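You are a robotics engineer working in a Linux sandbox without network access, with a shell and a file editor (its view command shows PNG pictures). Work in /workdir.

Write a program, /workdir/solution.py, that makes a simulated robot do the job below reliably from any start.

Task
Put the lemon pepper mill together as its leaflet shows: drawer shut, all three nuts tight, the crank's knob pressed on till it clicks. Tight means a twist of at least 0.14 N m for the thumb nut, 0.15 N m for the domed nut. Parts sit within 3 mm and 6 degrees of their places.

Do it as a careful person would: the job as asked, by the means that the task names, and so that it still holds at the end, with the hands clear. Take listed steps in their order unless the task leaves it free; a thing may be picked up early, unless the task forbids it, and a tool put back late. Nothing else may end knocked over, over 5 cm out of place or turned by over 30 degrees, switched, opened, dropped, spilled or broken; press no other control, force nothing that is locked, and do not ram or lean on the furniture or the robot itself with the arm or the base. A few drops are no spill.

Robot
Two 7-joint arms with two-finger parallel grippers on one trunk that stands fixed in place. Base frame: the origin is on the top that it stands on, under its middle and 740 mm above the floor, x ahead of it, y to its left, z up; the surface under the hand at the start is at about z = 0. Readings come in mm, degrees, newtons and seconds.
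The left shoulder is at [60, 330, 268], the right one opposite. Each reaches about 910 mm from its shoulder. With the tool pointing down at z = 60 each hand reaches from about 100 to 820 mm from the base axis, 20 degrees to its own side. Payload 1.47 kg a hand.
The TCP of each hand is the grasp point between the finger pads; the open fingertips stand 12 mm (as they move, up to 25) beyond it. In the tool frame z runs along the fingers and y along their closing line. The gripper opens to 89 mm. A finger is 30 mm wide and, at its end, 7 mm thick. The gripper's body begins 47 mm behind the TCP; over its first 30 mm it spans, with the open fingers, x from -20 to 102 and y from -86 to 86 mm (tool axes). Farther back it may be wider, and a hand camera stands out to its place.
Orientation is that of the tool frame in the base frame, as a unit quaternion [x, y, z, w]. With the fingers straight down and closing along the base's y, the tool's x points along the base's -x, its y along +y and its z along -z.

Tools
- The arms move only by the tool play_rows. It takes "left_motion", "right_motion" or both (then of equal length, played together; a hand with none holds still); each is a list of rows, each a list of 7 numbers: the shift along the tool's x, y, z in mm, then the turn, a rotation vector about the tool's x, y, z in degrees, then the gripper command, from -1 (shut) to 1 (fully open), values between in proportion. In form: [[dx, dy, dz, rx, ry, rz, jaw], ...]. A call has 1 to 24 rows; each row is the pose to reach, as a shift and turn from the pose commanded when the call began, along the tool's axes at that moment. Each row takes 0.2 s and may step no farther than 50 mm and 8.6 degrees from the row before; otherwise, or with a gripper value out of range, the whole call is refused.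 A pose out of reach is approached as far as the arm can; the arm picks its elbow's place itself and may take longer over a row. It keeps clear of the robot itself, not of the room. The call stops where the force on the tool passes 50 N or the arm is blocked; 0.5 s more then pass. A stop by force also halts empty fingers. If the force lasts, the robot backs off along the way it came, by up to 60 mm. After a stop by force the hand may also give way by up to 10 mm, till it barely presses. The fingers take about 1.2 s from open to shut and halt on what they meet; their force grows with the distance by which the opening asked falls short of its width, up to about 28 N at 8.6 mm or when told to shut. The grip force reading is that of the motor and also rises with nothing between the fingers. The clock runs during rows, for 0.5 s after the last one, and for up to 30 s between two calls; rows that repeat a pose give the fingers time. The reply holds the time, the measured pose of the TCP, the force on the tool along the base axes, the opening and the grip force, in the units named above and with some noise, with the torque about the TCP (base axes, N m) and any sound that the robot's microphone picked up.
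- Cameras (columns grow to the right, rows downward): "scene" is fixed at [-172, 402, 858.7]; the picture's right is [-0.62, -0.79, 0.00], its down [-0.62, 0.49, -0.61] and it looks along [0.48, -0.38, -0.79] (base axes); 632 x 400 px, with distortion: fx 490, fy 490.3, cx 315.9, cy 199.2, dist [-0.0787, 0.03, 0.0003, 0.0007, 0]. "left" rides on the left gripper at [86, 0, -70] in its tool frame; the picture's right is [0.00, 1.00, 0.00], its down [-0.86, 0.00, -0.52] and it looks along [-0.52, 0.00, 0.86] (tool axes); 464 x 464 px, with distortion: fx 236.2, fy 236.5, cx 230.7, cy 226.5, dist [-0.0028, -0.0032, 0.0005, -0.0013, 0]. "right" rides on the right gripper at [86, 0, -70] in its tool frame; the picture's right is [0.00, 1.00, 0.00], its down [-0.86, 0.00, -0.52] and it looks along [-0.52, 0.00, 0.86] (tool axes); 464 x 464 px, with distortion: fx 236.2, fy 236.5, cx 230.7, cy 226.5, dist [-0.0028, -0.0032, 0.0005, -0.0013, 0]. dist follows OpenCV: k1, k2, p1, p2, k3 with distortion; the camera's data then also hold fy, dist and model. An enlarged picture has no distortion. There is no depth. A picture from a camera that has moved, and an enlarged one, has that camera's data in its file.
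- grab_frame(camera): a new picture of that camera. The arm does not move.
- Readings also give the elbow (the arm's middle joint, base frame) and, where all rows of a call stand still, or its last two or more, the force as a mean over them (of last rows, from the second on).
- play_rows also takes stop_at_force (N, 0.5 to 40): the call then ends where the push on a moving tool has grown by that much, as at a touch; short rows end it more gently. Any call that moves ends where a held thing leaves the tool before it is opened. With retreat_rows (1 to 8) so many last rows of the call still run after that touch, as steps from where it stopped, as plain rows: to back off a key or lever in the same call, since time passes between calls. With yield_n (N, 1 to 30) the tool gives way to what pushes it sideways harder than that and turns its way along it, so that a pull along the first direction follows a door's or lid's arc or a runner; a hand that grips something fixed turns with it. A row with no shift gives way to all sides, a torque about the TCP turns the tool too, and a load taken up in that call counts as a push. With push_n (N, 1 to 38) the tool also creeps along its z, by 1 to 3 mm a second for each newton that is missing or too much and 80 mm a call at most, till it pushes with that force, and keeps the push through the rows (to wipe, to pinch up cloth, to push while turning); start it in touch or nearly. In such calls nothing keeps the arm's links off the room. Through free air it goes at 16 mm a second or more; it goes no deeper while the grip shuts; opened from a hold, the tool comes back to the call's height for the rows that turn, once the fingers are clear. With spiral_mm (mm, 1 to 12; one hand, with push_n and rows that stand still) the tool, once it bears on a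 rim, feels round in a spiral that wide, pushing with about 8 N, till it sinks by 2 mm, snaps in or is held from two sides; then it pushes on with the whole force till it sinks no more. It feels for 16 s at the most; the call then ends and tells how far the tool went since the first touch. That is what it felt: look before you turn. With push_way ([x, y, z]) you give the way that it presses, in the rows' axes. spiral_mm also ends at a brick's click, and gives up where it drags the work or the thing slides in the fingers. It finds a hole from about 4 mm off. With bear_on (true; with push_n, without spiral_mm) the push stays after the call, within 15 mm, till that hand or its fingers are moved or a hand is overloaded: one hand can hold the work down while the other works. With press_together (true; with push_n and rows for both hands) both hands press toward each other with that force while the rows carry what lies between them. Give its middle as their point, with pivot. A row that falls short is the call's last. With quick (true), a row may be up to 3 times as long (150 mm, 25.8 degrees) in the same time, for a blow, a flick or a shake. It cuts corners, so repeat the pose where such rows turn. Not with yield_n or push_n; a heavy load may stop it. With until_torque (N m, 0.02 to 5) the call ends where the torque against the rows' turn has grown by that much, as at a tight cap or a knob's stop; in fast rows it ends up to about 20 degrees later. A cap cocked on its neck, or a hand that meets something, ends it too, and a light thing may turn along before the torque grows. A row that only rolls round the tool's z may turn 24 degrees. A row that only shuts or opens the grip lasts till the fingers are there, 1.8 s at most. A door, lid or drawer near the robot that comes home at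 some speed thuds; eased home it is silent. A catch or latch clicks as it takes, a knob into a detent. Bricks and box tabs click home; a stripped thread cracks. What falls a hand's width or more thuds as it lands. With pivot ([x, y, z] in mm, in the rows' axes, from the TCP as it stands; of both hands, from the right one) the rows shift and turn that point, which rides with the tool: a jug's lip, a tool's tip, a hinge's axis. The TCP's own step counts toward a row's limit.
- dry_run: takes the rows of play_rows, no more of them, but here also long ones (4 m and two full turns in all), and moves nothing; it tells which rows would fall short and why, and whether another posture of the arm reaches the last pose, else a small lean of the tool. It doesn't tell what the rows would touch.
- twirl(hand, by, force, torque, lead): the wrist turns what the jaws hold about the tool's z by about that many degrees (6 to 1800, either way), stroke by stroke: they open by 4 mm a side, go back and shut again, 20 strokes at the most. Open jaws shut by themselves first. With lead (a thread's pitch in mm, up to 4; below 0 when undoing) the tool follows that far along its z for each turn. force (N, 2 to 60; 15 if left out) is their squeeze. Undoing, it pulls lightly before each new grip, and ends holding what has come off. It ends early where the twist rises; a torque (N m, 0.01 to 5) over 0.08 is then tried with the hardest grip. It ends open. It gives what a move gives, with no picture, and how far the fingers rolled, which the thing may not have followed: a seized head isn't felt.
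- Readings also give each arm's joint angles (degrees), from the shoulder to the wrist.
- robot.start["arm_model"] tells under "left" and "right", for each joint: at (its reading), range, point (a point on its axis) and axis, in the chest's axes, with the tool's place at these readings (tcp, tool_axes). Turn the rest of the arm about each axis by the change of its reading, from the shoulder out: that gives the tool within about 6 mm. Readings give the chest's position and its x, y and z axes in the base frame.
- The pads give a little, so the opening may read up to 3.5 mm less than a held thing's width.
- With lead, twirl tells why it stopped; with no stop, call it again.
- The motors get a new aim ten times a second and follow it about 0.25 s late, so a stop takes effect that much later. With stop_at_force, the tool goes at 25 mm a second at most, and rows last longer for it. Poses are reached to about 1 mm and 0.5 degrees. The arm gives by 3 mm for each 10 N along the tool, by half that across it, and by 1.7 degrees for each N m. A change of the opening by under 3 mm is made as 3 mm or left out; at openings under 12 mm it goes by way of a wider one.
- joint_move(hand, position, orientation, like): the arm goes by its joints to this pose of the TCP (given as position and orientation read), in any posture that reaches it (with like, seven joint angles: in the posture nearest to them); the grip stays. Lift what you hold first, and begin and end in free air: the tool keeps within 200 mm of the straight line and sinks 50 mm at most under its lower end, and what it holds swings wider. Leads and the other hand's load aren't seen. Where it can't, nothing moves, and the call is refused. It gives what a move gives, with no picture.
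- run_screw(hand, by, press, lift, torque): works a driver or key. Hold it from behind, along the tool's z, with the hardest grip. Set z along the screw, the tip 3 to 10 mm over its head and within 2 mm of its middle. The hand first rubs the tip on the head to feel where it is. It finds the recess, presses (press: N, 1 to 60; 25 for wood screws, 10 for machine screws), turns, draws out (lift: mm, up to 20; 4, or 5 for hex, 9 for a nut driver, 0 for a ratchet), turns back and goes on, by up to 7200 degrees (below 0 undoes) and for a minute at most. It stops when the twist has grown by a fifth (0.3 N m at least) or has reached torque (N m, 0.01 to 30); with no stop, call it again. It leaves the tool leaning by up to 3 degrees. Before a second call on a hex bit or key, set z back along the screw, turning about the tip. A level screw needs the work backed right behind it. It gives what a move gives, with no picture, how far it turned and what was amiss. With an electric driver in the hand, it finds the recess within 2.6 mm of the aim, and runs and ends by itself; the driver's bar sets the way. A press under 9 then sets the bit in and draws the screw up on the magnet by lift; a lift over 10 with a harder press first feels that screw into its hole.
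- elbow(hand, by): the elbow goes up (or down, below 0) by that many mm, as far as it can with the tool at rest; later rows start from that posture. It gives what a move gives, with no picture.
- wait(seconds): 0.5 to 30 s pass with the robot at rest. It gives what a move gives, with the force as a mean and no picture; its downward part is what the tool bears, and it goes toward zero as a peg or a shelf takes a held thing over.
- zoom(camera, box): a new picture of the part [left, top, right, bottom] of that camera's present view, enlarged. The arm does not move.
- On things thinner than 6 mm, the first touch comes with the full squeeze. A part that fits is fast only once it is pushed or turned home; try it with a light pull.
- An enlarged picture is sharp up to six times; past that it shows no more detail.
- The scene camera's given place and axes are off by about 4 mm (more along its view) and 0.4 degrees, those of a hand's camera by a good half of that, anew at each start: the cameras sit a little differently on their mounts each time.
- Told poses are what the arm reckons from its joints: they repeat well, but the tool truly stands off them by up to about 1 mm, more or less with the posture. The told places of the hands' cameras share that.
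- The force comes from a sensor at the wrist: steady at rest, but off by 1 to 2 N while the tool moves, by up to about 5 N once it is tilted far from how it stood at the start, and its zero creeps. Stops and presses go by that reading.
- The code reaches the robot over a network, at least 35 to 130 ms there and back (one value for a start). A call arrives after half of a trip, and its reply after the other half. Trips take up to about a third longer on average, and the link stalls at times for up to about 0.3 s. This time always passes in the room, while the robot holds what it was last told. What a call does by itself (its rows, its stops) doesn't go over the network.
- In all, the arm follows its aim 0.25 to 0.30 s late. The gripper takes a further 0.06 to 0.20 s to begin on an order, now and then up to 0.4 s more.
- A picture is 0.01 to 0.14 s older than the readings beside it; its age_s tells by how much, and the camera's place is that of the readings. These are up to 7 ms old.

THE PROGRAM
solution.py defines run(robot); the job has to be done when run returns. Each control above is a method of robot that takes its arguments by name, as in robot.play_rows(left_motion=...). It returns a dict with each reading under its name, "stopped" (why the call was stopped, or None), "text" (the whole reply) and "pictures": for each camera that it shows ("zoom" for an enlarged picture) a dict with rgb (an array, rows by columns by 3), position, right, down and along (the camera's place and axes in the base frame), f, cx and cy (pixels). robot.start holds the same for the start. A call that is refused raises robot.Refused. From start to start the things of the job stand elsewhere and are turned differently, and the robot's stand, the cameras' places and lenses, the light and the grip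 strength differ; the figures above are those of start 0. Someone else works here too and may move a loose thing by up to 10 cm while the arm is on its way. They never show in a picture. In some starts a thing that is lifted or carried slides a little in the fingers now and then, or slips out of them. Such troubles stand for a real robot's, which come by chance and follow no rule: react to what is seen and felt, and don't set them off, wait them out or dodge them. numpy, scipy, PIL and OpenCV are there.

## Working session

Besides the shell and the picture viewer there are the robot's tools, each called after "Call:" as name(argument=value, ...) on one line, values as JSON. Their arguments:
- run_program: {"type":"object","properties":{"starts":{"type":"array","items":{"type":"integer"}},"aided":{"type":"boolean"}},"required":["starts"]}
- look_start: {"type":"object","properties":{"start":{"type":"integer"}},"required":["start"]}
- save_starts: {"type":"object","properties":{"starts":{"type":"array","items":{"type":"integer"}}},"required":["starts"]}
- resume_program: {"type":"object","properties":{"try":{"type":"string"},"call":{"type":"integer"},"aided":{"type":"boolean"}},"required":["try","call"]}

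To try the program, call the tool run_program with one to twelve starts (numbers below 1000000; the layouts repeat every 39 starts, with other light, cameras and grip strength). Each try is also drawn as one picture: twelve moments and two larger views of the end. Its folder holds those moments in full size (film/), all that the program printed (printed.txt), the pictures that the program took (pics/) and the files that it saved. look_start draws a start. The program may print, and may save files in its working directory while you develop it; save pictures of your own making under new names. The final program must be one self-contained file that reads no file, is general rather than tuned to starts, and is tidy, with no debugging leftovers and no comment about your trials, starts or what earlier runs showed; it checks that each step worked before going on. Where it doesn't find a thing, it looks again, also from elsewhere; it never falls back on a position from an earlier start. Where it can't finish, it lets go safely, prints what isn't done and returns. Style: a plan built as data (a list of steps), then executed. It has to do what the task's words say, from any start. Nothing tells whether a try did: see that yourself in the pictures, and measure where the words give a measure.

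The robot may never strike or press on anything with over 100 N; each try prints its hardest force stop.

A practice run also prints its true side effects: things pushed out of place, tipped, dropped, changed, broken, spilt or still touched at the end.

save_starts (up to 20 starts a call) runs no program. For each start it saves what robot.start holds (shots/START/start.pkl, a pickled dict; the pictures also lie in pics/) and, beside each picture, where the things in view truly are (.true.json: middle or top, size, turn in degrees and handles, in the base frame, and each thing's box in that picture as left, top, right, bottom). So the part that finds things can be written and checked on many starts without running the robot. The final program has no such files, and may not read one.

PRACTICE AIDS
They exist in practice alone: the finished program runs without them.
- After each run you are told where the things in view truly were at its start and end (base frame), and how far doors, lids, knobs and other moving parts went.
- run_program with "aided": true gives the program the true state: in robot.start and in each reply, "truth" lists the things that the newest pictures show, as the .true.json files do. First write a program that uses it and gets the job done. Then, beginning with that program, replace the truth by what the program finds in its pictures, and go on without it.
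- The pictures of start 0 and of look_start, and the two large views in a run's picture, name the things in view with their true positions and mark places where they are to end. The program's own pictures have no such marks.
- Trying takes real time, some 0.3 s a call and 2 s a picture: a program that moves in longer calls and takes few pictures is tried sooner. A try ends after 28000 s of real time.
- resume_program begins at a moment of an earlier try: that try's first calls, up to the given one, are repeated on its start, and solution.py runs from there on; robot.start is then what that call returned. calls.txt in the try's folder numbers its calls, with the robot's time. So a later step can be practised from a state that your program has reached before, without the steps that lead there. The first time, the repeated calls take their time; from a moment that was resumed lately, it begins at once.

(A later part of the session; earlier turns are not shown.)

```bash
cd /workdir; cat src/60_bench.py
```

```text
# ---------------------------------------------------------------- room to move

TALL = 400.0
POST = [(0, 0, 52, 50), (50, 0, 32, 108), (0, 0, 32, 108), (-50, 0, 32, 108), (0, 0, 25, TALL)]


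def gap(points, discs, most=40.0):
    """The least distance of the points from the discs, up to a limit; below zero inside them."""
    points = points[points[:, 2] < discs[:, 3].max(initial=0) + most]
    reach = discs[:, 2:3] + most
    discs = discs[((discs[:, :2] + reach > points[:, :2].min(0, initial=1e6))
                   & (discs[:, :2] - reach < points[:, :2].max(0, initial=-1e6))).all(1)]
    beside = np.hypot(points[:, :1] - discs[:, 0], points[:, 1:2] - discs[:, 1]) - discs[:, 2]
    above = points[:, 2:] - discs[:, 3]
    return float(np.where((beside > 0) & (above > 0), np.hypot(beside, above), np.maximum(beside, above)).min(initial=most))


def rise_over(points, discs):
    """How far the points have to rise to pass well over the table and the discs."""
    discs = discs[discs[:, 3] < TALL]
    near = np.hypot(points[:, :1] - discs[:, 0], points[:, 1:2] - discs[:, 1]) < discs[:, 2] + 30
    return float((np.where(near, discs[:, 3], 0).max(1) - points[:, 2]).max() + 20)


@dataclass(frozen=True, eq=False)
class Grasp:
    """A hold with the tool's pose for it and the pose from which it is approached, in the part's frame."""
    hold: Hold
    tool: Pose
    above: Pose
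    cost: float


@cache
def grasps_of(kind, for_fitting=False):
    holds = [kind.hold] if for_fitting else [*kind.other_holds, kind.hold]
    leans = [0] if for_fitting or kind is BOX else [0, 15, 30, -15, -30]
    grasps = []
    for (rank, hold), lean in product(enumerate(holds), leans):
        along, across = heading(lean)[:2]
        tips = max(hold.tips, 2 + 9 * abs(across))
        for yaw in hold.yaws:
            tool = pointing_down(*hold.at, tips, yaw, lean) @ flat(-6 * np.sign(lean), 0, -fingertip(hold.width))
            grasps.append(Grasp(hold, tool, tool @ flat(z=(tips - kind.height - 14) / along), rank / 2 + abs(lean) / 10))
    return grasps


def viewpoints(part, yaws=ANY_YAW[::2]):
    """Tool poses from which the camera looks down at a part, more or less steeply."""
    middle = part.pose.carry(part.kind.edges[:, 0].mean(0))
    return [pointing_down(*middle, yaw) @ flat(*turned([0, -slant, 0]) @ [0, 0, -distance] - CAMERA_MOUNT.at)
            for yaw, slant, distance in product(yaws, (24, 17, 10, 3), (135, 175, 220, 280))]


@dataclass(eq=False)
class Part:
    name: str
    kind: Kind
    pose: Pose = None
    fitted: bool = False           # it is in the mill

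    @property
    def discs(self):
        return self.kind.discs_at(self.pose)


# ---------------------------------------------------------------- the bench

SURVEY = {"right": [(-10, 310), (20, 450), (35, 300), (45, 500), (75, 290)],
          "left": [(100, 330), (60, 300), (55, 540), (28, 470), (15, 300), (-5, 440), (-25, 300), (-35, 470), (-68, 290)]}


class Bench:
    """What is known of the table, and the moves of the hands over it. One hand works while the other is parked."""

    def __init__(self, robot, parts):
        self.robot, self.parts = robot, parts
        self.box = self.part("box")
        self.hands = [Hand(robot, side) for side in SURVEY]
        self.hand = None
        self.robot_discs = np.array(POST + [(*hand.shoulder[:2], radius, top) for hand in self.hands
                                            for radius, top in ((68, 14), (52, TALL))], float)
        self.clutter = np.zeros((0, 4))
        self.on_table = np.zeros(GRID.shape[:2], bool)
        self.kept_free = np.zeros((0, 3))
        self.helper = None
        self.surveys = 0
        self.in_doubt = False

    def part(self, name):
        return next(part for part in self.parts if part.name == name)

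    def other(self, hand):
        return self.hands[hand is self.hands[0]]

    def loose_parts(self):
        return [part for part in self.parts if not part.fitted and part is not self.box]

    def obstacles(self, *without):
        discs = [part.discs for part in self.parts if part.pose and part not in without and part is not self.hand.load]
        if self.helper:
            points = self.helper.pose.carry(gripper_points(0))
            discs.append(np.insert(points, 2, 4.0, axis=1))
        return np.concatenate([self.robot_discs, self.clutter, *discs])

    def stands_on_table(self, points):
        cells = np.round((points[:, :2] - GRID[0, 0]) / CELL).astype(int)
        return (cells >= 0).all() and (cells < GRID.shape[:2]).all() and self.on_table[tuple(cells.T)].all()

    # moving through free air

    def route(self, goal):
        """Poses that lead the working hand round the robot and over all else to a goal."""
        hand, start = self.hand, self.hand.aim
        if length(goal.at - start.at) < 8 and length(turn_of(start.axes.T @ goal.axes)) < 8:
            return [goal]
        wrists = [(pose.carry([0, 0, -WRIST_BEHIND]) - hand.shoulder)[:2] for pose in (start, goal)]
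        first, last = (np.array([*wrist, pose.at[2], bearing(wrist), hand.roll_at(pose), pose.dip])
                       for wrist, pose in zip(wrists, (start, goal)))
        count = int(np.clip(np.abs((last - first) / [35, 35, 80, 8, 18, 10]).max(), 1, 18))
        poses = [start]
        for x, y, z, swing, roll, lean in np.linspace(first, last, count + 2)[1:-1]:
            inward = WRIST_BEHIND * heading(lean)[1] * heading(roll)[0]
            wrist = hand.shoulder + max(230, 220 + inward, np.hypot(x, y)) * heading(swing)
            for post in (np.zeros(3), self.other(hand).shoulder):
                if abs(wrist[1] - post[1]) < 170:
                    wrist[0] = max(wrist[0], post[0] + np.sqrt(170 ** 2 - (wrist[1] - post[1]) ** 2))
            pose = pointing_down(*wrist, bearing(wrist - hand.shoulder) - 180 - roll, lean) @ flat(z=WRIST_BEHIND)
            poses.append(pose.at_height(z))
        points, discs = hand.shape(), self.obstacles()
        heights = np.array([pose.at[2] + max(0, rise_over(pose.carry(points), discs)) for pose in poses])
        needs = np.pad([z * (z > pose.at[2]) for z, pose in zip(heights, poses)], 1)
        heights = np.max([heights, needs[:-2], needs[2:]], axis=0)
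        heights = np.minimum(np.maximum.accumulate(heights), np.maximum.accumulate(heights[::-1])[::-1])
        return [pose.at_height(z) for pose, z in zip(poses, heights)] + [goal]

    def travel(self, goal, *then):
        """Go to a goal, if the arm can do that and go on from there. Returns whether it can."""
        route = self.route(goal)
        if not self.hand.can_follow(route + list(then)):
            return False
        self.hand.move(*route)
        return True

    def go_to_best(self, choices):
        """Travel to the cheapest choice (cost, hand, poses, ...) that an arm can follow, and return it."""
        choices = sorted(choices, key=lambda choice: choice[0] + 2 * (choice[1] is not self.hand))
        for hand in dict.fromkeys(choice[1] for choice in choices):
            self.use(hand)
            for choice in [choice for choice in choices if choice[1] is hand][:25]:
                if self.travel(*choice[2]):
                    return choice
        return None

    def use(self, hand):
        """Park the working hand behind the robot and bring out this one."""
        if hand is self.hand:
            return
        if self.hand and self.hand is not self.helper:
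            self.park(self.hand)
        self.hand = hand
        if hand is not self.helper:
            for swing, distance in ((80, 380), (20, 330)):
                hand.swing(hand.around(hand.outward * swing, distance, TALL))

    def park(self, hand):
        if hand is self.hand:
            hand.move(*self.route(hand.around(hand.outward * 20, 330, TALL)))
        for swing, distance in ((80, 380), (140, 450)):
            hand.swing(hand.around(hand.outward * swing, distance, TALL))

    def clear_the_view(self):
        for hand in self.hands:
            hand.move(hand.aim.at_height(TALL))
        for hand in self.hands:
            turn = hand.outward * max(0, 20 - hand.outward * bearing(hand.aim.at - hand.shoulder))
            pivot = flat(*hand.shoulder)
            hand.move(*[pivot @ flat(yaw=share * turn) @ pivot.inverse() @ hand.aim for share in np.linspace(0.2, 1, 5)])
        for hand in self.hands:
            self.park(hand)

    # looking

    def survey(self):
        """Pictures of the whole table from above, from other places each time."""
        shift, views = (0, 12, -8)[self.surveys % 3], {}
        self.surveys += 1
        for hand in self.hands:
            self.use(hand)
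            hand.open_to(FULL_OPENING)
            views[hand] = [hand.overview() for swing, distance in SURVEY[hand.side]
                           if self.travel(hand.around(swing - hand.outward * shift, distance + 3 * shift, 350))]
            hand.table_tone = tone_of_table(views[hand])
            for view in views[hand]:
                tell_table(view, hand.table_tone)
        return views

    def find(self, views, part):
        """Look for a part in the views wherever no other one is. Returns whether it was found."""
        others = [other.discs for other in self.parts if other.pose and other is not part and not other.fitted]
        pose = find(views, part.kind, ~cells_near(np.concatenate([self.robot_discs[:1], *others]), 6))
        if pose and part is self.box and part.pose and abs(wrap(pose.yaw - part.pose.yaw)) > 90:
            pose = pose @ flat(0, 4, 0, 180)
        if pose:
            self.update(part, pose)
        return pose is not None

    def map_table(self, views):
        known = [part.discs for part in self.parts if part.pose]
        self.on_table, self.clutter = map_table(views, np.concatenate([self.robot_discs, *known]))

    def take_stock(self):
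        """Find the box and every loose part, and map what else stands on the table."""
        in_place = self.box.pose and self.still_there(self.box)
        seen_by = self.survey()
        views = sum(seen_by.values(), [])
        for part in self.loose_parts():
            part.pose = None
        if not in_place and not self.find(views, self.box):
            raise Surprise("the mill box is nowhere to be seen")
        self.map_table(views)
        if not any(hand.mount_error.any() for hand in self.hands):
            for hand in self.hands[::-1]:
                self.calibrate(hand)
                for view in seen_by[hand]:
                    view.correct(hand.mount_error)
        missing = [part.name for part in self.loose_parts() if not self.find(views, part)]
        self.map_table(views)
        if missing:
            raise Surprise("not seen: " + ", ".join(missing))
        self.in_doubt = False

    def still_there(self, part):
        """Look at a part from close by. Returns whether it is at its known place, or nearly."""
        try:
            self.look_from(viewpoints(part), part)
            return self.measure(part) < 15
        except Trouble:
            return False

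    def update(self, part, pose):
        """Note a part's pose. What is in the mill goes with the box."""
        if part is self.box:
            for other in self.parts:
                if other.fitted:
                    other.pose = pose @ part.pose.inverse() @ other.pose
        part.pose = pose

    def calibrate(self, hand):
        """Find how the camera sits on a hand from pictures of the box, if the hand can come over it."""
        box = self.box.pose
        poses = [pointing_down(*box.at[:2], z, bearing(box.at - hand.shoulder) - 180 - roll) @ flat(aside)
                 for roll, z, aside in ((-110, 160, 0), (-40, 230, -20), (30, 150, 30), (110, 190, -10))]
        if not hand.reaches(*poses):
            return
        self.use(hand)
        views = [hand.look_at(box.carry(BOX.edges)) for pose in poses if self.travel(pose)]
        fits = [fit_mount(views, BOX.edges, guess) for guess in (box, box @ flat(0, 4, 0, 180))] if len(views) > 2 else []
        error, pose, quality = best_of(fits or [(None, None, 0)])
        log('calibrated', hand.side, error, pose and ps(pose), [f[2] for f in fits])  # DEV
        if quality < 0.6:
            raise Trouble("the box is not clearly seen")
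        hand.mount_error, self.box.pose = error, pose

    def hidden(self, points, tool, parts):
        """Which of the points the camera cannot see from a pose of the working hand, past it and past these parts."""
        hand, camera = self.hand, tool @ CAMERA_MOUNT
        sight = points[:, None] + np.linspace(0.015, 0.85, 60)[:, None] * (camera.at - points[:, None])
        seen = camera.inverse().carry(points)
        hidden = hand.hides(tool.inverse().carry(sight)).any(1) | (np.abs(seen[:, :2]) > 0.9 * seen[:, 2:]).any(1)
        for part in parts:
            pose = tool @ hand.held if part is hand.load else part.pose
            x, y, z = np.moveaxis(pose.inverse().carry(sight), -1, 0)[..., None]
            middle_x, middle_y, radius, top = np.array(part.kind.discs).T
            hidden |= ((np.hypot(x - middle_x, y - middle_y) < radius + 1) & (z > -1) & (z < top)).any((1, 2))
        return hidden

    def look_from(self, poses, part):
        """Bring the working hand to that of the poses which gives the best view of a part."""
        hand, discs, shape = self.hand, self.obstacles(), self.hand.shape()
        edges = part.pose.carry(part.kind.edges[::6, 0])
        points = np.concatenate([edges + 5 * heading(way) for way in range(0, 360, 90)])

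        def cost(pose):
            return (hand.strain_at(pose) + length(pose.at - hand.aim.at) / 100
                    + length(pose.carry(CAMERA_MOUNT.at) - points.mean(0)) / 50
                    + 20 * self.hidden(points, pose, [hand.load] if hand.load else []).mean())

        if not self.go_to_best([(cost(pose), hand, [pose]) for pose in poses
                                if hand.reaches(pose) and gap(pose.carry(shape), discs) > 12]):
            raise Trouble(f"the camera cannot be brought over the {part.name}")

    def edges_seen(self, part, pose):
        """Those edges of a part in a pose that the working hand's camera sees."""
        tool = self.hand.pose
        edges = part.kind.edges_from((pose.inverse() @ tool @ CAMERA_MOUNT).at)
        hidden = self.hidden(pose.carry(edges[:, 0]), tool, [other for other in self.parts if other.pose and other is not part])
        return edges[~hidden] if hidden.mean() < 0.8 else edges

    def measure(self, part, reach=5.0):
        """Measure a part in a close picture. Returns how far off its known pose it is, at the most."""
        guesses = [part.pose @ flat(yaw=twist) for twist in ((0, -18, 18, -36, 36) if part.kind is SHAFT else (0,))]
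        guesses = [(self.edges_seen(part, guess), guess) for guess in guesses]
        view = self.hand.look_at(part.pose.carry(guesses[0][0]), 6 + reach)
        edges, *fitted = best_of((edges, *fit_upright(view, part.kind, edges, guess, reach)) for edges, guess in guesses)
        pose, quality = refit_upright(view, part.kind, edges, fitted)
        note_fit(view, part, edges, pose, quality)  # DEV
        if quality < 0.55:
            raise Surprise(f"the {part.name} is not where it was")
        points = part.kind.contour()
        moved = np.linalg.norm(pose.carry(points) - part.pose.carry(points), axis=1).max()
        self.update(part, pose)
        return moved

    def measure_load(self):
        """Measure how the part in the hand lies now; it may have slid in the fingers."""
        hand, part = self.hand, self.hand.load
        guess = part.pose = hand.pose @ hand.held
        edges = self.edges_seen(part, guess)
        view = hand.look_at(guess.carry(edges), 10)
        pose, quality = fit_upright(view, part.kind, edges, guess, 2.5)
        spread = (1, 0.5, 3, 0, 3, 2 if part.kind.symmetry else 0)
        slid = best_of(fit_pose([view], [hand.held.carry(edges)], hand.pose @ flat(aside, 0, down), spread, 2.5)
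                       for aside, down in product((0, -4, 4), (0, 3, 6, 9)))
        if slid[1] > quality + 0.12 or length(pose.at - guess.at) > 1:
            pose, quality = slid[0] @ hand.held, slid[1]
            log('SLID', (hand.pose.inverse() @ slid[0]).at, turn_of((hand.pose.inverse() @ slid[0]).axes))  # DEV
        note_fit(view, part, edges, pose, quality)  # DEV
        if quality < 0.55 or length(np.cross(pose.axes[:, 2], guess.axes[:, 2])) > 0.15:
            raise Trouble(f"the {part.name} has slipped in the fingers")
        hand.held = hand.pose.inverse() @ pose

    # taking and putting down

    def ways_to_take(self, pose, offers, discs):
        """The choices among the offers (hand, grasp) for which there is room at a part's pose."""
        choices = []
        for hand, grasp in offers:
            tool, above, hold = pose @ grasp.tool, pose @ grasp.above, grasp.hold
            if hand.reaches(tool, above):
                room = gap(tool.carry(gripper_points(hold.width + hold.spare)), discs)
                if room > 2.5:
                    choices.append((grasp.cost + hand.strain_at(tool) + 50 / room, hand, [above, tool], grasp))
        return choices

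    def take(self, part, offers):
        """Pick a part up by one of the offers (hand, grasp). Returns False if none can be used."""
        for _ in range(4):
            choice = self.go_to_best(self.ways_to_take(part.pose, offers, self.obstacles(part)))
            if choice is None:
                return False
            _, hand, _, grasp = choice
            log('take', part.name, hand.side, grasp.hold.at, 'lean %.0f' % grasp.tool.dip, 'cost %.1f' % choice[0])  # DEV
            hand.open_to(grasp.hold.width + grasp.hold.spare)
            if self.measure(part) < 4:
                break
        hand.move(part.pose @ grasp.above)
        if hand.feel((part.pose @ grasp.tool).raised(1.5), 5):
            raise Surprise(f"the fingers met something on their way to the {part.name}")
        hand.settle(part.pose @ grasp.tool, 0.6)
        hand.open_to(0)
        if not -6 < hand.opening - grasp.hold.width < 2 or hand.opening < 1:
            raise Surprise(f"the fingers did not close on the {part.name} as they should")
        self.measure(part, 2.5)
        hand.load, hand.hold, hand.held = part, grasp.hold, hand.pose.inverse() @ part.pose
        width = hand.opening
        hand.move(hand.aim @ flat(z=-15), stride=10)
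        if hand.opening < width - 2:
            raise Trouble(f"the {part.name} has slipped in the fingers")
        return True

    def let_go(self):
        hand, part, hold = self.hand, self.hand.load, self.hand.hold
        hand.open_to(hold.width + min(hold.spare, 12))
        hand.load = None
        hand.move(hand.pose @ flat(z=hold.tips - part.kind.height - 16), stride=10)

    def put_down(self, pose):
        """Set the part in the hand on the table. Returns False if the arm cannot bring it there."""
        hand, part = self.hand, self.hand.load
        tool = pose @ hand.held.inverse()
        if not self.travel(tool.raised(20), tool):
            return False
        if not hand.feel(tool.raised(4), 4, 3) and not hand.feel(tool.raised(-5), 4, 1):
            raise Trouble(f"there is no table under the {part.name}")
        part.pose = pose
        self.let_go()
        self.measure(part)
        return True

    def free_places(self, part, useful):
        """Poses on the table to which the hand can bring the part that it holds, the best first."""
        hand, discs, here = self.hand, self.obstacles(part), self.hand.pose @ self.hand.held
        taken = cells_near(discs, 0) | cells_near(np.insert(self.kept_free, 2, 8, axis=1), 0) | ~self.on_table
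        room = cv2.distanceTransform((~taken).astype(np.uint8), cv2.DIST_L2, 3) * CELL
        spots = GRID[50:200:5, 50:-50:5].reshape(-1, 2)
        places = []
        for turn in range(0, 360, 30):
            points = spots[:, None] + flat(yaw=here.yaw + turn).carry(part.kind.contour())[:, :2]
            free = room[tuple(np.round((points - GRID[0, 0]) / CELL).astype(int).T)].min(0)
            cost = 900 / np.clip(free, 1, 70) + np.linalg.norm(spots - here.at[:2], axis=1) / 40 + abs(wrap(turn)) / 60
            places += [(c, *spot, here.yaw + turn) for c, spot in zip(cost[free > 12], spots[free > 12])]
        fingers = gripper_points(hand.hold.width + hand.hold.spare)
        for _, x, y, yaw in sorted(places):
            pose = flat(x, y, 0, yaw)
            tool = pose @ hand.held.inverse()
            if hand.strain_at(tool) < 1.5 and gap(tool.carry(fingers), discs) > 8 and useful(pose):
                yield pose

    def put_aside(self, useful=lambda pose: True):
        part = self.hand.load
        if not any(self.put_down(pose) for pose, _ in zip(self.free_places(part, useful), range(20))):
            raise Trouble(f"there is no free place for the {part.name}")

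    def any_grasp(self, kind):
        return list(product(self.hands, grasps_of(kind)))

    def take_anyhow(self, part, offers):
        """Pick a part up; if others are in the way, put those aside first."""
        if self.take(part, offers):
            return
        others = [other for other in self.loose_parts() if other is not part]
        for other in sorted(others, key=lambda other: length(other.pose.at - part.pose.at))[:3]:
            if self.ways_to_take(part.pose, offers, self.obstacles(part, other)) and self.take(other, self.any_grasp(other.kind)):
                self.put_aside(lambda pose: length(pose.at - part.pose.at) > 150)
                if self.take(part, offers):
                    return
        raise Trouble(f"no hand can get at the {part.name}")

    def recover(self):
        """After some trouble: free the hand, and look the table over if there is doubt about it."""
        hand = self.hand
        hand.rest()
        hand.aim = hand.pose
        if hand.load and hand.opening > max(1, hand.hold.width - 7):
            self.put_aside()
        else:
            self.in_doubt, hand.load = self.in_doubt or bool(hand.load), None
            hand.open_to(hand.opening + 10)
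            hand.move(hand.aim @ flat(z=-30), stride=10)
        if self.in_doubt and not self.helper:
            self.take_stock()
```

```bash
cd /workdir; cat src/70_steps.py
```

```text
# ---------------------------------------------------------------- getting ready

def look_round(bench, step):
    """Take the arms out of each other's view, and find all things."""
    if bench.hand is None:
        bench.clear_the_view()
    if not all(part.pose for part in bench.parts):
        bench.take_stock()


DRAWER_SHUT = flat(0, -48, 8)
DRAWER_OUT = 85.5                  # from here on the drawer is over the ledge before the box's mouth


def pushing_pose(out, yaw):
    """The pose of the shut fingers on the drawer's knob, in the box's frame."""
    return pointing_down(0, -90 - out, 38, yaw)


@cache
def work_space(yaw):
    """Tool poses for the work on the mill, and the points that the hand sweeps then, in the box's frame."""
    at_drawer = DRAWER_SHUT @ flat(0, -DRAWER_OUT - 10)
    tools = [(at_drawer @ pointing_down(*DRAWER.hold.at, 30, yaw), 70), (pointing_down(0, -68, 38, yaw), 70),
             (pushing_pose(50, yaw), 0)]
    points = [tool.carry(gripper_points(opening))[::3] for tool, opening in tools]
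    points += [BOX.contour(), at_drawer.carry(DRAWER.contour())]
    points += [circle(x, 0, z, radius, 24)[:, 0] for x in (-62, 72) for z, radius in ((90, 32), (130, 66), (160, 110))]
    return [tool for tool, _ in tools], np.concatenate(points)


def site_cost(bench, site, yaw):
    """What it costs to build the mill at a site, and the parts that are in the way there."""
    tools, space = work_space(yaw)
    tools, space, studs = [site @ tool for tool in tools], site.carry(space), site.carry([[-62, 0, 0], [72, 0, 0]])
    workers = [hand for hand in bench.hands if all(hand.strain_at(tool) < 1.5 for tool in tools)
               and all(245 < length((stud - hand.shoulder)[:2]) < 640 for stud in studs)
               and 330 < length((site.at - bench.other(hand).shoulder)[:2]) < 870]
    if (not workers or not bench.stands_on_table(site.carry(BOX.contour(5)))
            or gap(space, bench.robot_discs) < 20 or gap(space, bench.clutter) < 10):
        return np.inf, []
    in_way = [part for part in bench.loose_parts()
              if gap(site.carry(BOX.contour(20)) if part.kind is DRAWER else space, part.discs) < 6]
    mill = np.concatenate([BOX.discs_at(site), [(*site.at[:2], 30, 160)]])
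    for part in bench.loose_parts():
        if part not in in_way and gap(part.pose.carry(part.kind.contour()), mill, 80) < 80:
            discs = np.concatenate([mill, bench.robot_discs, bench.clutter])
            if not any(bench.ways_to_take(part.pose, [offer], discs) for offer in bench.any_grasp(part.kind)):
                in_way.append(part)
    return 3.0 * len(in_way), in_way


def choose_site(bench):
    """The pose for the box that needs the least moving, the tool's yaw at the drawer, and the parts in the way."""
    box = bench.box.pose
    sites = [(0.0, box)] + sorted(
        ((4 + np.hypot(x, y) / 100 + abs(turn) / 180, flat(box.at[0] + x, box.at[1] + y, 0, box.yaw + turn))
         for x, y, turn in product(range(-120, 121, 30), range(-180, 181, 30), range(-180, 180, 15))),
        key=lambda site: site[0])
    grasps = [(hand, grasp) for _, hand, _, grasp in
              bench.ways_to_take(box, bench.any_grasp(BOX), np.concatenate([bench.robot_discs, bench.clutter]))]
    stuck = [part for part in bench.loose_parts() if not any(
        bench.ways_to_take(part.pose, [offer], bench.obstacles(part)) for offer in bench.any_grasp(part.kind))]
    best = (np.inf,)
    for (effort, site), yaw in product(sites, DRAWER.hold.yaws):
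        if effort >= best[0]:
            break
        offers = [(hand, grasp) for hand, grasp in grasps if hand.strain_at(site @ grasp.tool) < 1.6]
        if offers or site is box:
            cost, in_way = site_cost(bench, site, yaw)
            if effort + cost < best[0] and not set(in_way) & set(stuck):
                best = (effort + cost, site, yaw, in_way, offers)
    if len(best) == 1:
        raise Trouble("there is no room to build the mill")
    return best[1:]


def make_room(bench, step):
    """Clear the space before the box's mouth, and move or turn the box if that is needed."""
    site, yaw, in_way, offers = choose_site(bench)
    log('site', ps(site), 'from', ps(bench.box.pose), yaw, [p.name for p in in_way])  # DEV
    stays = site is bench.box.pose
    space = work_space(yaw)[1]
    bench.kept_free = np.concatenate([site.carry(space[space[:, 2] < 110]), site.carry(np.array(BOX.discs)[:, :3])])
    for part in in_way:
        bench.take_anyhow(part, bench.any_grasp(part.kind))
        bench.put_aside()
    if not stays:
        bench.take_anyhow(bench.box, offers)
        if not bench.put_down(site):
            raise Trouble("the box cannot be brought to its place")


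# ---------------------------------------------------------------- fitting the parts

def seats_for(bench, hand, part, held, seat, rise):
    """The choices for bringing a held part to a seat, in any turn in which it fits there."""
    hold, discs = part.kind.hold, bench.obstacles(part)
    for turn in range(0, 360, int(part.kind.symmetry) or 15):
        tool = seat @ flat(yaw=turn) @ held.inverse()
        if hand.reaches(tool, tool.raised(rise)):
            room = gap(tool.raised(4).carry(gripper_points(hold.width + 12)), discs)
            if room > 4:
                yield hand.strain_at(tool) + 30 / room, hand, [tool.raised(rise), tool], turn


def bring(bench, part, base, seat, rise):
    """Fetch a part and hold it over its seat on a base part. Returns the seat, turned as the part is to go on."""
    offers = [(hand, grasp) for hand, grasp in product(bench.hands, grasps_of(part.kind, True)) if hand.mount_error.any()
              and any(seats_for(bench, hand, part, grasp.tool.inverse(), base.pose @ seat, rise))]
    if not offers:
        raise Trouble(f"no hand can bring the {part.name} to its place")
    if not bench.take(part, offers):
        bench.take_anyhow(part, bench.any_grasp(part.kind))
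        discs = bench.obstacles(part)
        bench.put_aside(lambda pose: any(choice[0] < 5 for choice in bench.ways_to_take(pose, offers, discs)))
        if not bench.take(part, offers):
            raise Trouble(f"the {part.name} cannot be taken in a way that fits")
    choice = bench.go_to_best(seats_for(bench, bench.hand, part, bench.hand.held, base.pose @ seat, rise))
    if choice is None:
        raise Trouble(f"the arm cannot bring the {part.name} to its place")
    bench.look_from([bench.hand.aim, *viewpoints(base, [bench.hand.aim.yaw])], base)
    bench.measure(base, 3.0)
    bench.hand.move(*bench.route(choice[2][0]))
    bench.measure_load()
    return seat @ flat(yaw=choice[3])


def slide_in(bench, step):
    """Lay the drawer on the ledge before the box's mouth and slide it in as far as the fingers can go."""
    part = bench.part(step.part)
    bring(bench, part, bench.box, DRAWER_SHUT @ flat(0, -DRAWER_OUT - 10), 110)
    hand, shut = bench.hand, bench.box.pose @ DRAWER_SHUT

    def tool(out, z):
        return shut @ flat(0, -out, z) @ hand.held.inverse()

    if hand.feel(tool(DRAWER_OUT + 10, 2.5)):
        raise Surprise("something is in the way before the box")
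    hand.settle(tool(DRAWER_OUT, 2.5))
    landed = hand.feel(tool(DRAWER_OUT, -4), 3, 0.4)
    z = (shut.inverse() @ hand.pose @ hand.held).at[2] + 0.9
    if landed:
        hand.settle(tool(DRAWER_OUT, z))
    if not landed or hand.feel(tool(DRAWER_OUT - 8, z), 3, 0.5) or hand.feel(tool(39, z - 0.3), 4, 2):
        hand.move(tool(DRAWER_OUT + 10, z), stride=4)
        raise Trouble("the drawer does not go into the box's mouth")
    part.pose, part.fitted = shut @ flat(0, -39), True
    bench.let_go()


def push_shut(bench, step):
    """Push the drawer home with the shut fingers."""
    part, box, discs = bench.part(step.part), bench.box, bench.obstacles()
    choices = [(hand.strain_at(tool), hand, [tool.raised(50), tool], yaw)
               for hand, yaw in product(bench.hands, DRAWER.hold.yaws) for tool in [box.pose @ pushing_pose(50, yaw)]
               if hand.reaches(tool, box.pose @ pushing_pose(0, yaw)) and gap(tool.carry(gripper_points(0)), discs) > 4]
    choice = bench.go_to_best(choices)
    if choice is None:
        raise Trouble("no hand can get before the drawer")
    hand, yaw = bench.hand, choice[3]
    hand.open_to(0)
    if hand.feel(box.pose @ pushing_pose(50, yaw)):
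        raise Surprise("something is in the way before the drawer")
    met = hand.feel(box.pose @ pushing_pose(4, yaw), 4, 2) or hand.feel(box.pose @ pushing_pose(-5, yaw), 3, 0.5)
    end = hand.pose
    hand.move(hand.aim.shifted(box.pose.axes @ [0, -10, 0]), stride=5)
    bench.look_from(viewpoints(box, [hand.aim.yaw]), box)
    bench.measure(box)
    out = pushing_pose(0, yaw).at[1] - box.pose.inverse().carry(end.at)[1]
    log('drawer out', out, met)  # DEV
    if not met or abs(out + 2) > 2.5:
        raise Trouble("the drawer is not shut")
    part.pose = box.pose @ DRAWER_SHUT


def set_on(bench, step):
    """Lower a part onto its seat, feeling round for the hole if it is caught on the way."""
    part, base = bench.part(step.part), bench.part(step.base)
    seat = bring(bench, part, base, step.seat, step.mouth + 45)
    hand, seat = bench.hand, base.pose @ seat
    seat = flat(*seat.carry([0, 0, step.mouth]) - step.mouth * UP, seat.yaw)
    tool = seat @ hand.held.inverse()

    def height():
        return (hand.pose @ hand.held).at[2] - seat.at[2]

    hand.move(tool.raised(step.mouth + 10))
    hand.settle(tool.raised(step.mouth + 2.5))
    met = hand.feel(tool.raised(step.mouth - 4), 3.5, 0.7)
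    for _ in range(3):
        met = met or hand.feel(hand.aim.at_height(tool.at[2] - 5), 3.5, 1.5 if step.mouth > 15 else 0.7)
        log('height', height(), met)  # DEV
        if met and height() > 1.5:
            bench.measure_load()
        if not met or height() < 1.5:
            break
        hand.play([hand.aim] * 3, push_n=3, spiral_mm=3)
        met = height() < 1.5
    if not met or not -5 < height() < 1.5:
        hand.move(hand.aim.at_height(tool.at[2] + step.mouth + 15), stride=4)
        raise Trouble(f"the {part.name} does not go onto its seat")
    part.pose, part.fitted = flat(*(hand.pose @ hand.held).at[:2], seat.at[2], seat.yaw), True
    bench.let_go()
    if part.kind is CRANK:
        measure_crank(bench)
    elif bench.measure(part, 3.0) > 3:
        raise Trouble(f"the {part.name} does not sit in its place")


def measure_crank(bench, anywhere=False):
    """Measure which way the crank on the shaft points and how far it droops, from both of its sides."""
    crank, hand, views, edges = bench.part("crank"), bench.hand, [], []
    on_top = [part for part in (bench.part("domed nut"), bench.part("knob")) if part.fitted]
    if anywhere:
        sweep = Part(crank.name, replace(CRANK, edges=circle(0, 0, 10, 82, 72)), flat(*crank.pose.at))
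        bench.look_from(viewpoints(sweep), sweep)
        view = hand.look_at(sweep.pose.carry(sweep.kind.edges))
        arm = CRANK.edges[CRANK.edges[:, 0, 0] > 20]
        crank.pose = best_of(fit_pose([view], [arm], sweep.pose @ flat(yaw=turn) @ pitched(3), (1, 1, 0, 0, 2, 6), 6.0)
                             for turn in range(0, 360, 6))[0]
    yaws = [crank.pose.yaw + turn for turn in (0, 45, 90, 135, 180, 225, 270, 315)]
    for side in (-50, 50):
        bench.look_from([pose.shifted(side * crank.pose.axes[:, 1]) for pose in viewpoints(crank, yaws)], crank)
        edges.append(CRANK.edges[~bench.hidden(crank.pose.carry(CRANK.edges[:, 0]), hand.pose, on_top)])
        views.append(hand.look_at(crank.pose.carry(CRANK.edges)))
        yaws = [hand.aim.yaw]
    pose, quality = fit_pose(views, edges, crank.pose, (1, 1, 0.5, 0, 4, 4), 5.0)
    note_fit(views[1], crank, edges[1], pose, quality)  # DEV
    if quality < 0.45:
        raise Surprise("the crank is not seen on the shaft")
    crank.pose = pose


# ---------------------------------------------------------------- turning the nuts

STROKE = 65.0                      # a nut is turned this far to either side
THREAD_PITCH = 1.0


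def reach_round(bench, nut, hands):
    """Bring open fingers round a nut, with room for strokes to both sides. Returns the middle pose of a stroke."""
    hold, discs = nut.kind.hold, bench.obstacles(nut)
    choices = []
    for hand, yaw in product(hands, ANY_YAW):
        middle = pointing_down(*nut.pose.at + (hold.tips + fingertip(hold.width)) * UP, bench.box.pose.yaw + yaw)
        sweep = [middle @ flat(yaw=turn) for turn in np.linspace(-STROKE, STROKE, 9)]
        if hand.mount_error.any() and hand.reaches(*sweep) and abs(hand.roll_at(middle)) < MOST_ROLL - STROKE:
            room = min(gap(pose.raised(8).carry(gripper_points(hold.width + 8)), discs) for pose in sweep)
            if room > 0:
                choices.append((hand.strain_at(middle) + 20 / (room + 1), hand, [middle.raised(32), sweep[0], middle, sweep[-1]]))
    choice = bench.go_to_best(choices)
    if choice is None:
        raise Trouble(f"no hand can turn the {nut.name}")
    hand, middle = bench.hand, choice[2][2]
    hand.open_to(hold.width + 8)
    bench.measure(nut, 3.0)
    middle = pointing_down(*nut.pose.at[:2], middle.at[2], middle.yaw)
    hand.move(middle.raised(20))
    if hand.feel(middle.raised(1.5)):
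        raise Trouble(f"the fingers met something on their way to the {nut.name}")
    hand.settle(middle)
    return middle


def grip(hand, nut):
    hand.open_to(0)
    if abs(hand.opening - nut.kind.hold.width + 2) > 4:
        raise Trouble(f"the fingers did not close on the {nut.name} as they should")


def stroke(hand, nut, start, end, turn=13):
    """Grip a nut in one pose and turn it to another. Returns whether it began to resist."""
    hand.move(start, turn=23)
    grip(hand, nut)
    free = hand.follow([end], turn=turn, until_torque=0.07)
    if not free and "torque" not in hand.stopped:
        raise Trouble(f"turning the {nut.name} was stopped: {hand.stopped}")
    hand.open_to(nut.kind.hold.width + 8)
    return not free


def wrench(hand, nut, start, torque):
    """Grip a nut and turn it in small steps till it resists with a torque. Returns the most that was measured."""
    hand.move(start, turn=23)
    idle, most = hand.twist(), 0.0
    grip(hand, nut)
    for turn in np.arange(4, 2 * STROKE - 20, 4):
        hand.follow([start @ flat(yaw=turn)], turn=2.1)
        if hand.torque[2] - idle > 0.6 * torque:
            most = max(most, hand.twist() - idle)
        if most > torque:
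            break
    log('wrench', nut.name, turn, most, idle)  # DEV
    hand.open_to(nut.kind.hold.width + 8)
    return most


def tighten(bench, step):
    """Run a nut down in quick strokes till it is snug, then turn it on till it holds well over its torque."""
    nut, seat = bench.part(step.part), bench.part(step.base).pose @ step.seat
    middle = reach_round(bench, nut, [hand for hand in bench.hands if hand is not bench.helper])
    hand = bench.hand
    for _ in range(32):
        sink = min(2 * STROKE / 360 * THREAD_PITCH, nut.pose.at[2] - seat.at[2])
        start, end = middle @ flat(yaw=-STROKE), middle @ flat(0, 0, sink, STROKE)
        if stroke(hand, nut, start, end) and wrench(hand, nut, start, 1.35 * step.torque) > 1.12 * step.torque:
            break
        middle, nut.pose = middle.raised(-sink), nut.pose.raised(-sink)
    else:
        raise Trouble(f"the {nut.name} does not come tight")
    hand.move(hand.aim.raised(32), stride=10)
    nut.pose = nut.pose.at_height(seat.at[2])
    if bench.measure(nut, 3.0) > 2:
        raise Trouble(f"the {nut.name} is not down on its seat")


def hold_crank(bench, step):
    """Put the shut fingers of one hand in the crank's way, so that the shaft cannot turn with its nut."""
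    axis, discs = bench.part("shaft").pose.at_height(119).at, bench.obstacles()
    choices = []
    for hand, aside, lean in product(bench.hands, range(-75, 76, 15), (60, 50)):
        toward, turner = bearing(axis - hand.shoulder) + aside, bench.other(hand)
        tool = pointing_down(*axis - 58 * heading(toward), toward, lean) @ flat(z=-fingertip(0))
        outside = tool.shifted(-50 * heading(toward))
        distance = length((axis - turner.shoulder)[:2])
        if hand.reaches(tool, outside) and turner.mount_error.any() and 245 < distance < 660:
            room = min(gap(pose.carry(gripper_points(0)), discs) for pose in (tool, outside))
            if room > 8:
                cost = hand.strain_at(tool) + 30 / room + abs(abs(aside) - 45) / 30 + abs(distance - 400) / 50
                choices.append((cost, hand, [outside, tool]))
    choice = bench.go_to_best(choices)
    if choice is None:
        raise Trouble("no hand can get beside the crank")
    bench.hand.open_to(0)
    if bench.hand.feel(choice[2][1]):
        raise Trouble("the fingers met something on their way to the crank")
    bench.helper = bench.hand


def free_crank(bench, step):
    """Take the hand that held the crank away."""
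    if bench.helper:
        bench.use(bench.helper)
        bench.hand.move(bench.hand.pose @ flat(z=-50), stride=5)
        bench.helper = None


def turn_crank(bench, step):
    """Turn the shaft by its nut, the way that tightens, till the crank stands as the leaflet shows it."""
    nut, crank = bench.part(step.part), bench.part("crank")
    hands = [hand for hand in bench.hands if hand.mount_error.any()]
    bench.use(min(hands, key=lambda hand: abs(length((nut.pose.at - hand.shoulder)[:2]) - 420) - 120 * (hand is bench.hand)))
    for _ in range(4):
        measure_crank(bench, anywhere=True)
        left = (crank.pose.yaw - bench.box.pose.yaw + 20) % 360 - 20
        if abs(left) < 15:
            return
        middle = reach_round(bench, nut, [bench.hand])
        count = int(np.ceil(abs(left) / 2 / STROKE))
        for _ in range(count):
            stroke(bench.hand, nut, middle @ flat(yaw=-left / count / 2), middle @ flat(yaw=left / count / 2), 8)
        bench.hand.move(bench.hand.aim.raised(32), stride=10)
        crank.pose = flat(*crank.pose.at, bench.box.pose.yaw)
    raise Trouble("the crank does not come round")


# ---------------------------------------------------------------- the knob

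def press_on(bench, step):
    """Press on the knob with the shut fingers till it clicks."""
    knob, discs = bench.part(step.part), bench.obstacles(bench.part(step.part))
    tools = [pointing_down(*knob.pose.carry([0, 0, KNOB.height + fingertip(0)]), bench.box.pose.yaw + yaw) for yaw in (0, 180)]
    choice = bench.go_to_best([(hand.strain_at(tool), hand, [tool.raised(15), tool]) for hand, tool in product(bench.hands, tools)
                               if hand.reaches(tool) and gap(tool.carry(gripper_points(0)), discs) > 8])
    if choice is None:
        raise Trouble("no hand can get over the knob")
    hand, above = bench.hand, choice[2][0]
    hand.open_to(0)
    clicked = False
    if hand.feel(above.raised(-25), 3, 1):
        for force in (10, 18, 22, 26, 30):
            hand.play([hand.aim] * 7, push_n=force)
            clicked = "snap" in hand.text or "click" in hand.text
            if clicked:
                break
    hand.move(above, stride=4)
    if not clicked:
        raise Trouble("the knob has not clicked")


def level_crank(bench, step):
    """Lift the crank by its knob till it is level; that also shows that the knob is fast."""
    knob, crank, hold = bench.part(step.part), bench.part("crank"), KNOB.hold
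    for _ in range(3):
        measure_crank(bench)
        knob.pose = crank.pose @ step.seat
        lift = step.seat.at[0] * np.sin(np.radians(crank.pose.dip))
        if abs(crank.pose.dip) < 1.5:
            return
        upright = flat(*knob.pose.carry([0, 0, 22]) - 22 * UP, knob.pose.yaw)
        choice = bench.go_to_best(bench.ways_to_take(upright, [(bench.hand, grasp) for grasp in grasps_of(KNOB, True)[::12]],
                                                     bench.obstacles(knob, crank)))
        if choice is None:
            raise Trouble("no hand can get at the knob")
        hand, (above, tool) = bench.hand, choice[2]
        hand.open_to(hold.width + hold.spare)
        if hand.feel(tool):
            raise Trouble("the fingers met something on their way to the knob")
        hand.open_to(0)
        level = bench.box.pose @ flat(0, 0, 126) @ step.seat @ upright.inverse() @ tool
        hand.feel(level.raised(1), 6, 0.7)
        hand.open_to(hold.width + hold.spare)
        hand.move(above.raised(lift), stride=10)
    if abs(crank.pose.dip) > 5:
        raise Trouble("the crank droops")


def stand_back(bench, step):
    """Put down what is still held, and take the hands away from the work."""
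    if bench.hand.load:
        bench.put_aside()
    free_crank(bench, step)
    hand = bench.hand
    hand.move(*bench.route(hand.around(hand.outward * 20, 330, TALL)))
```

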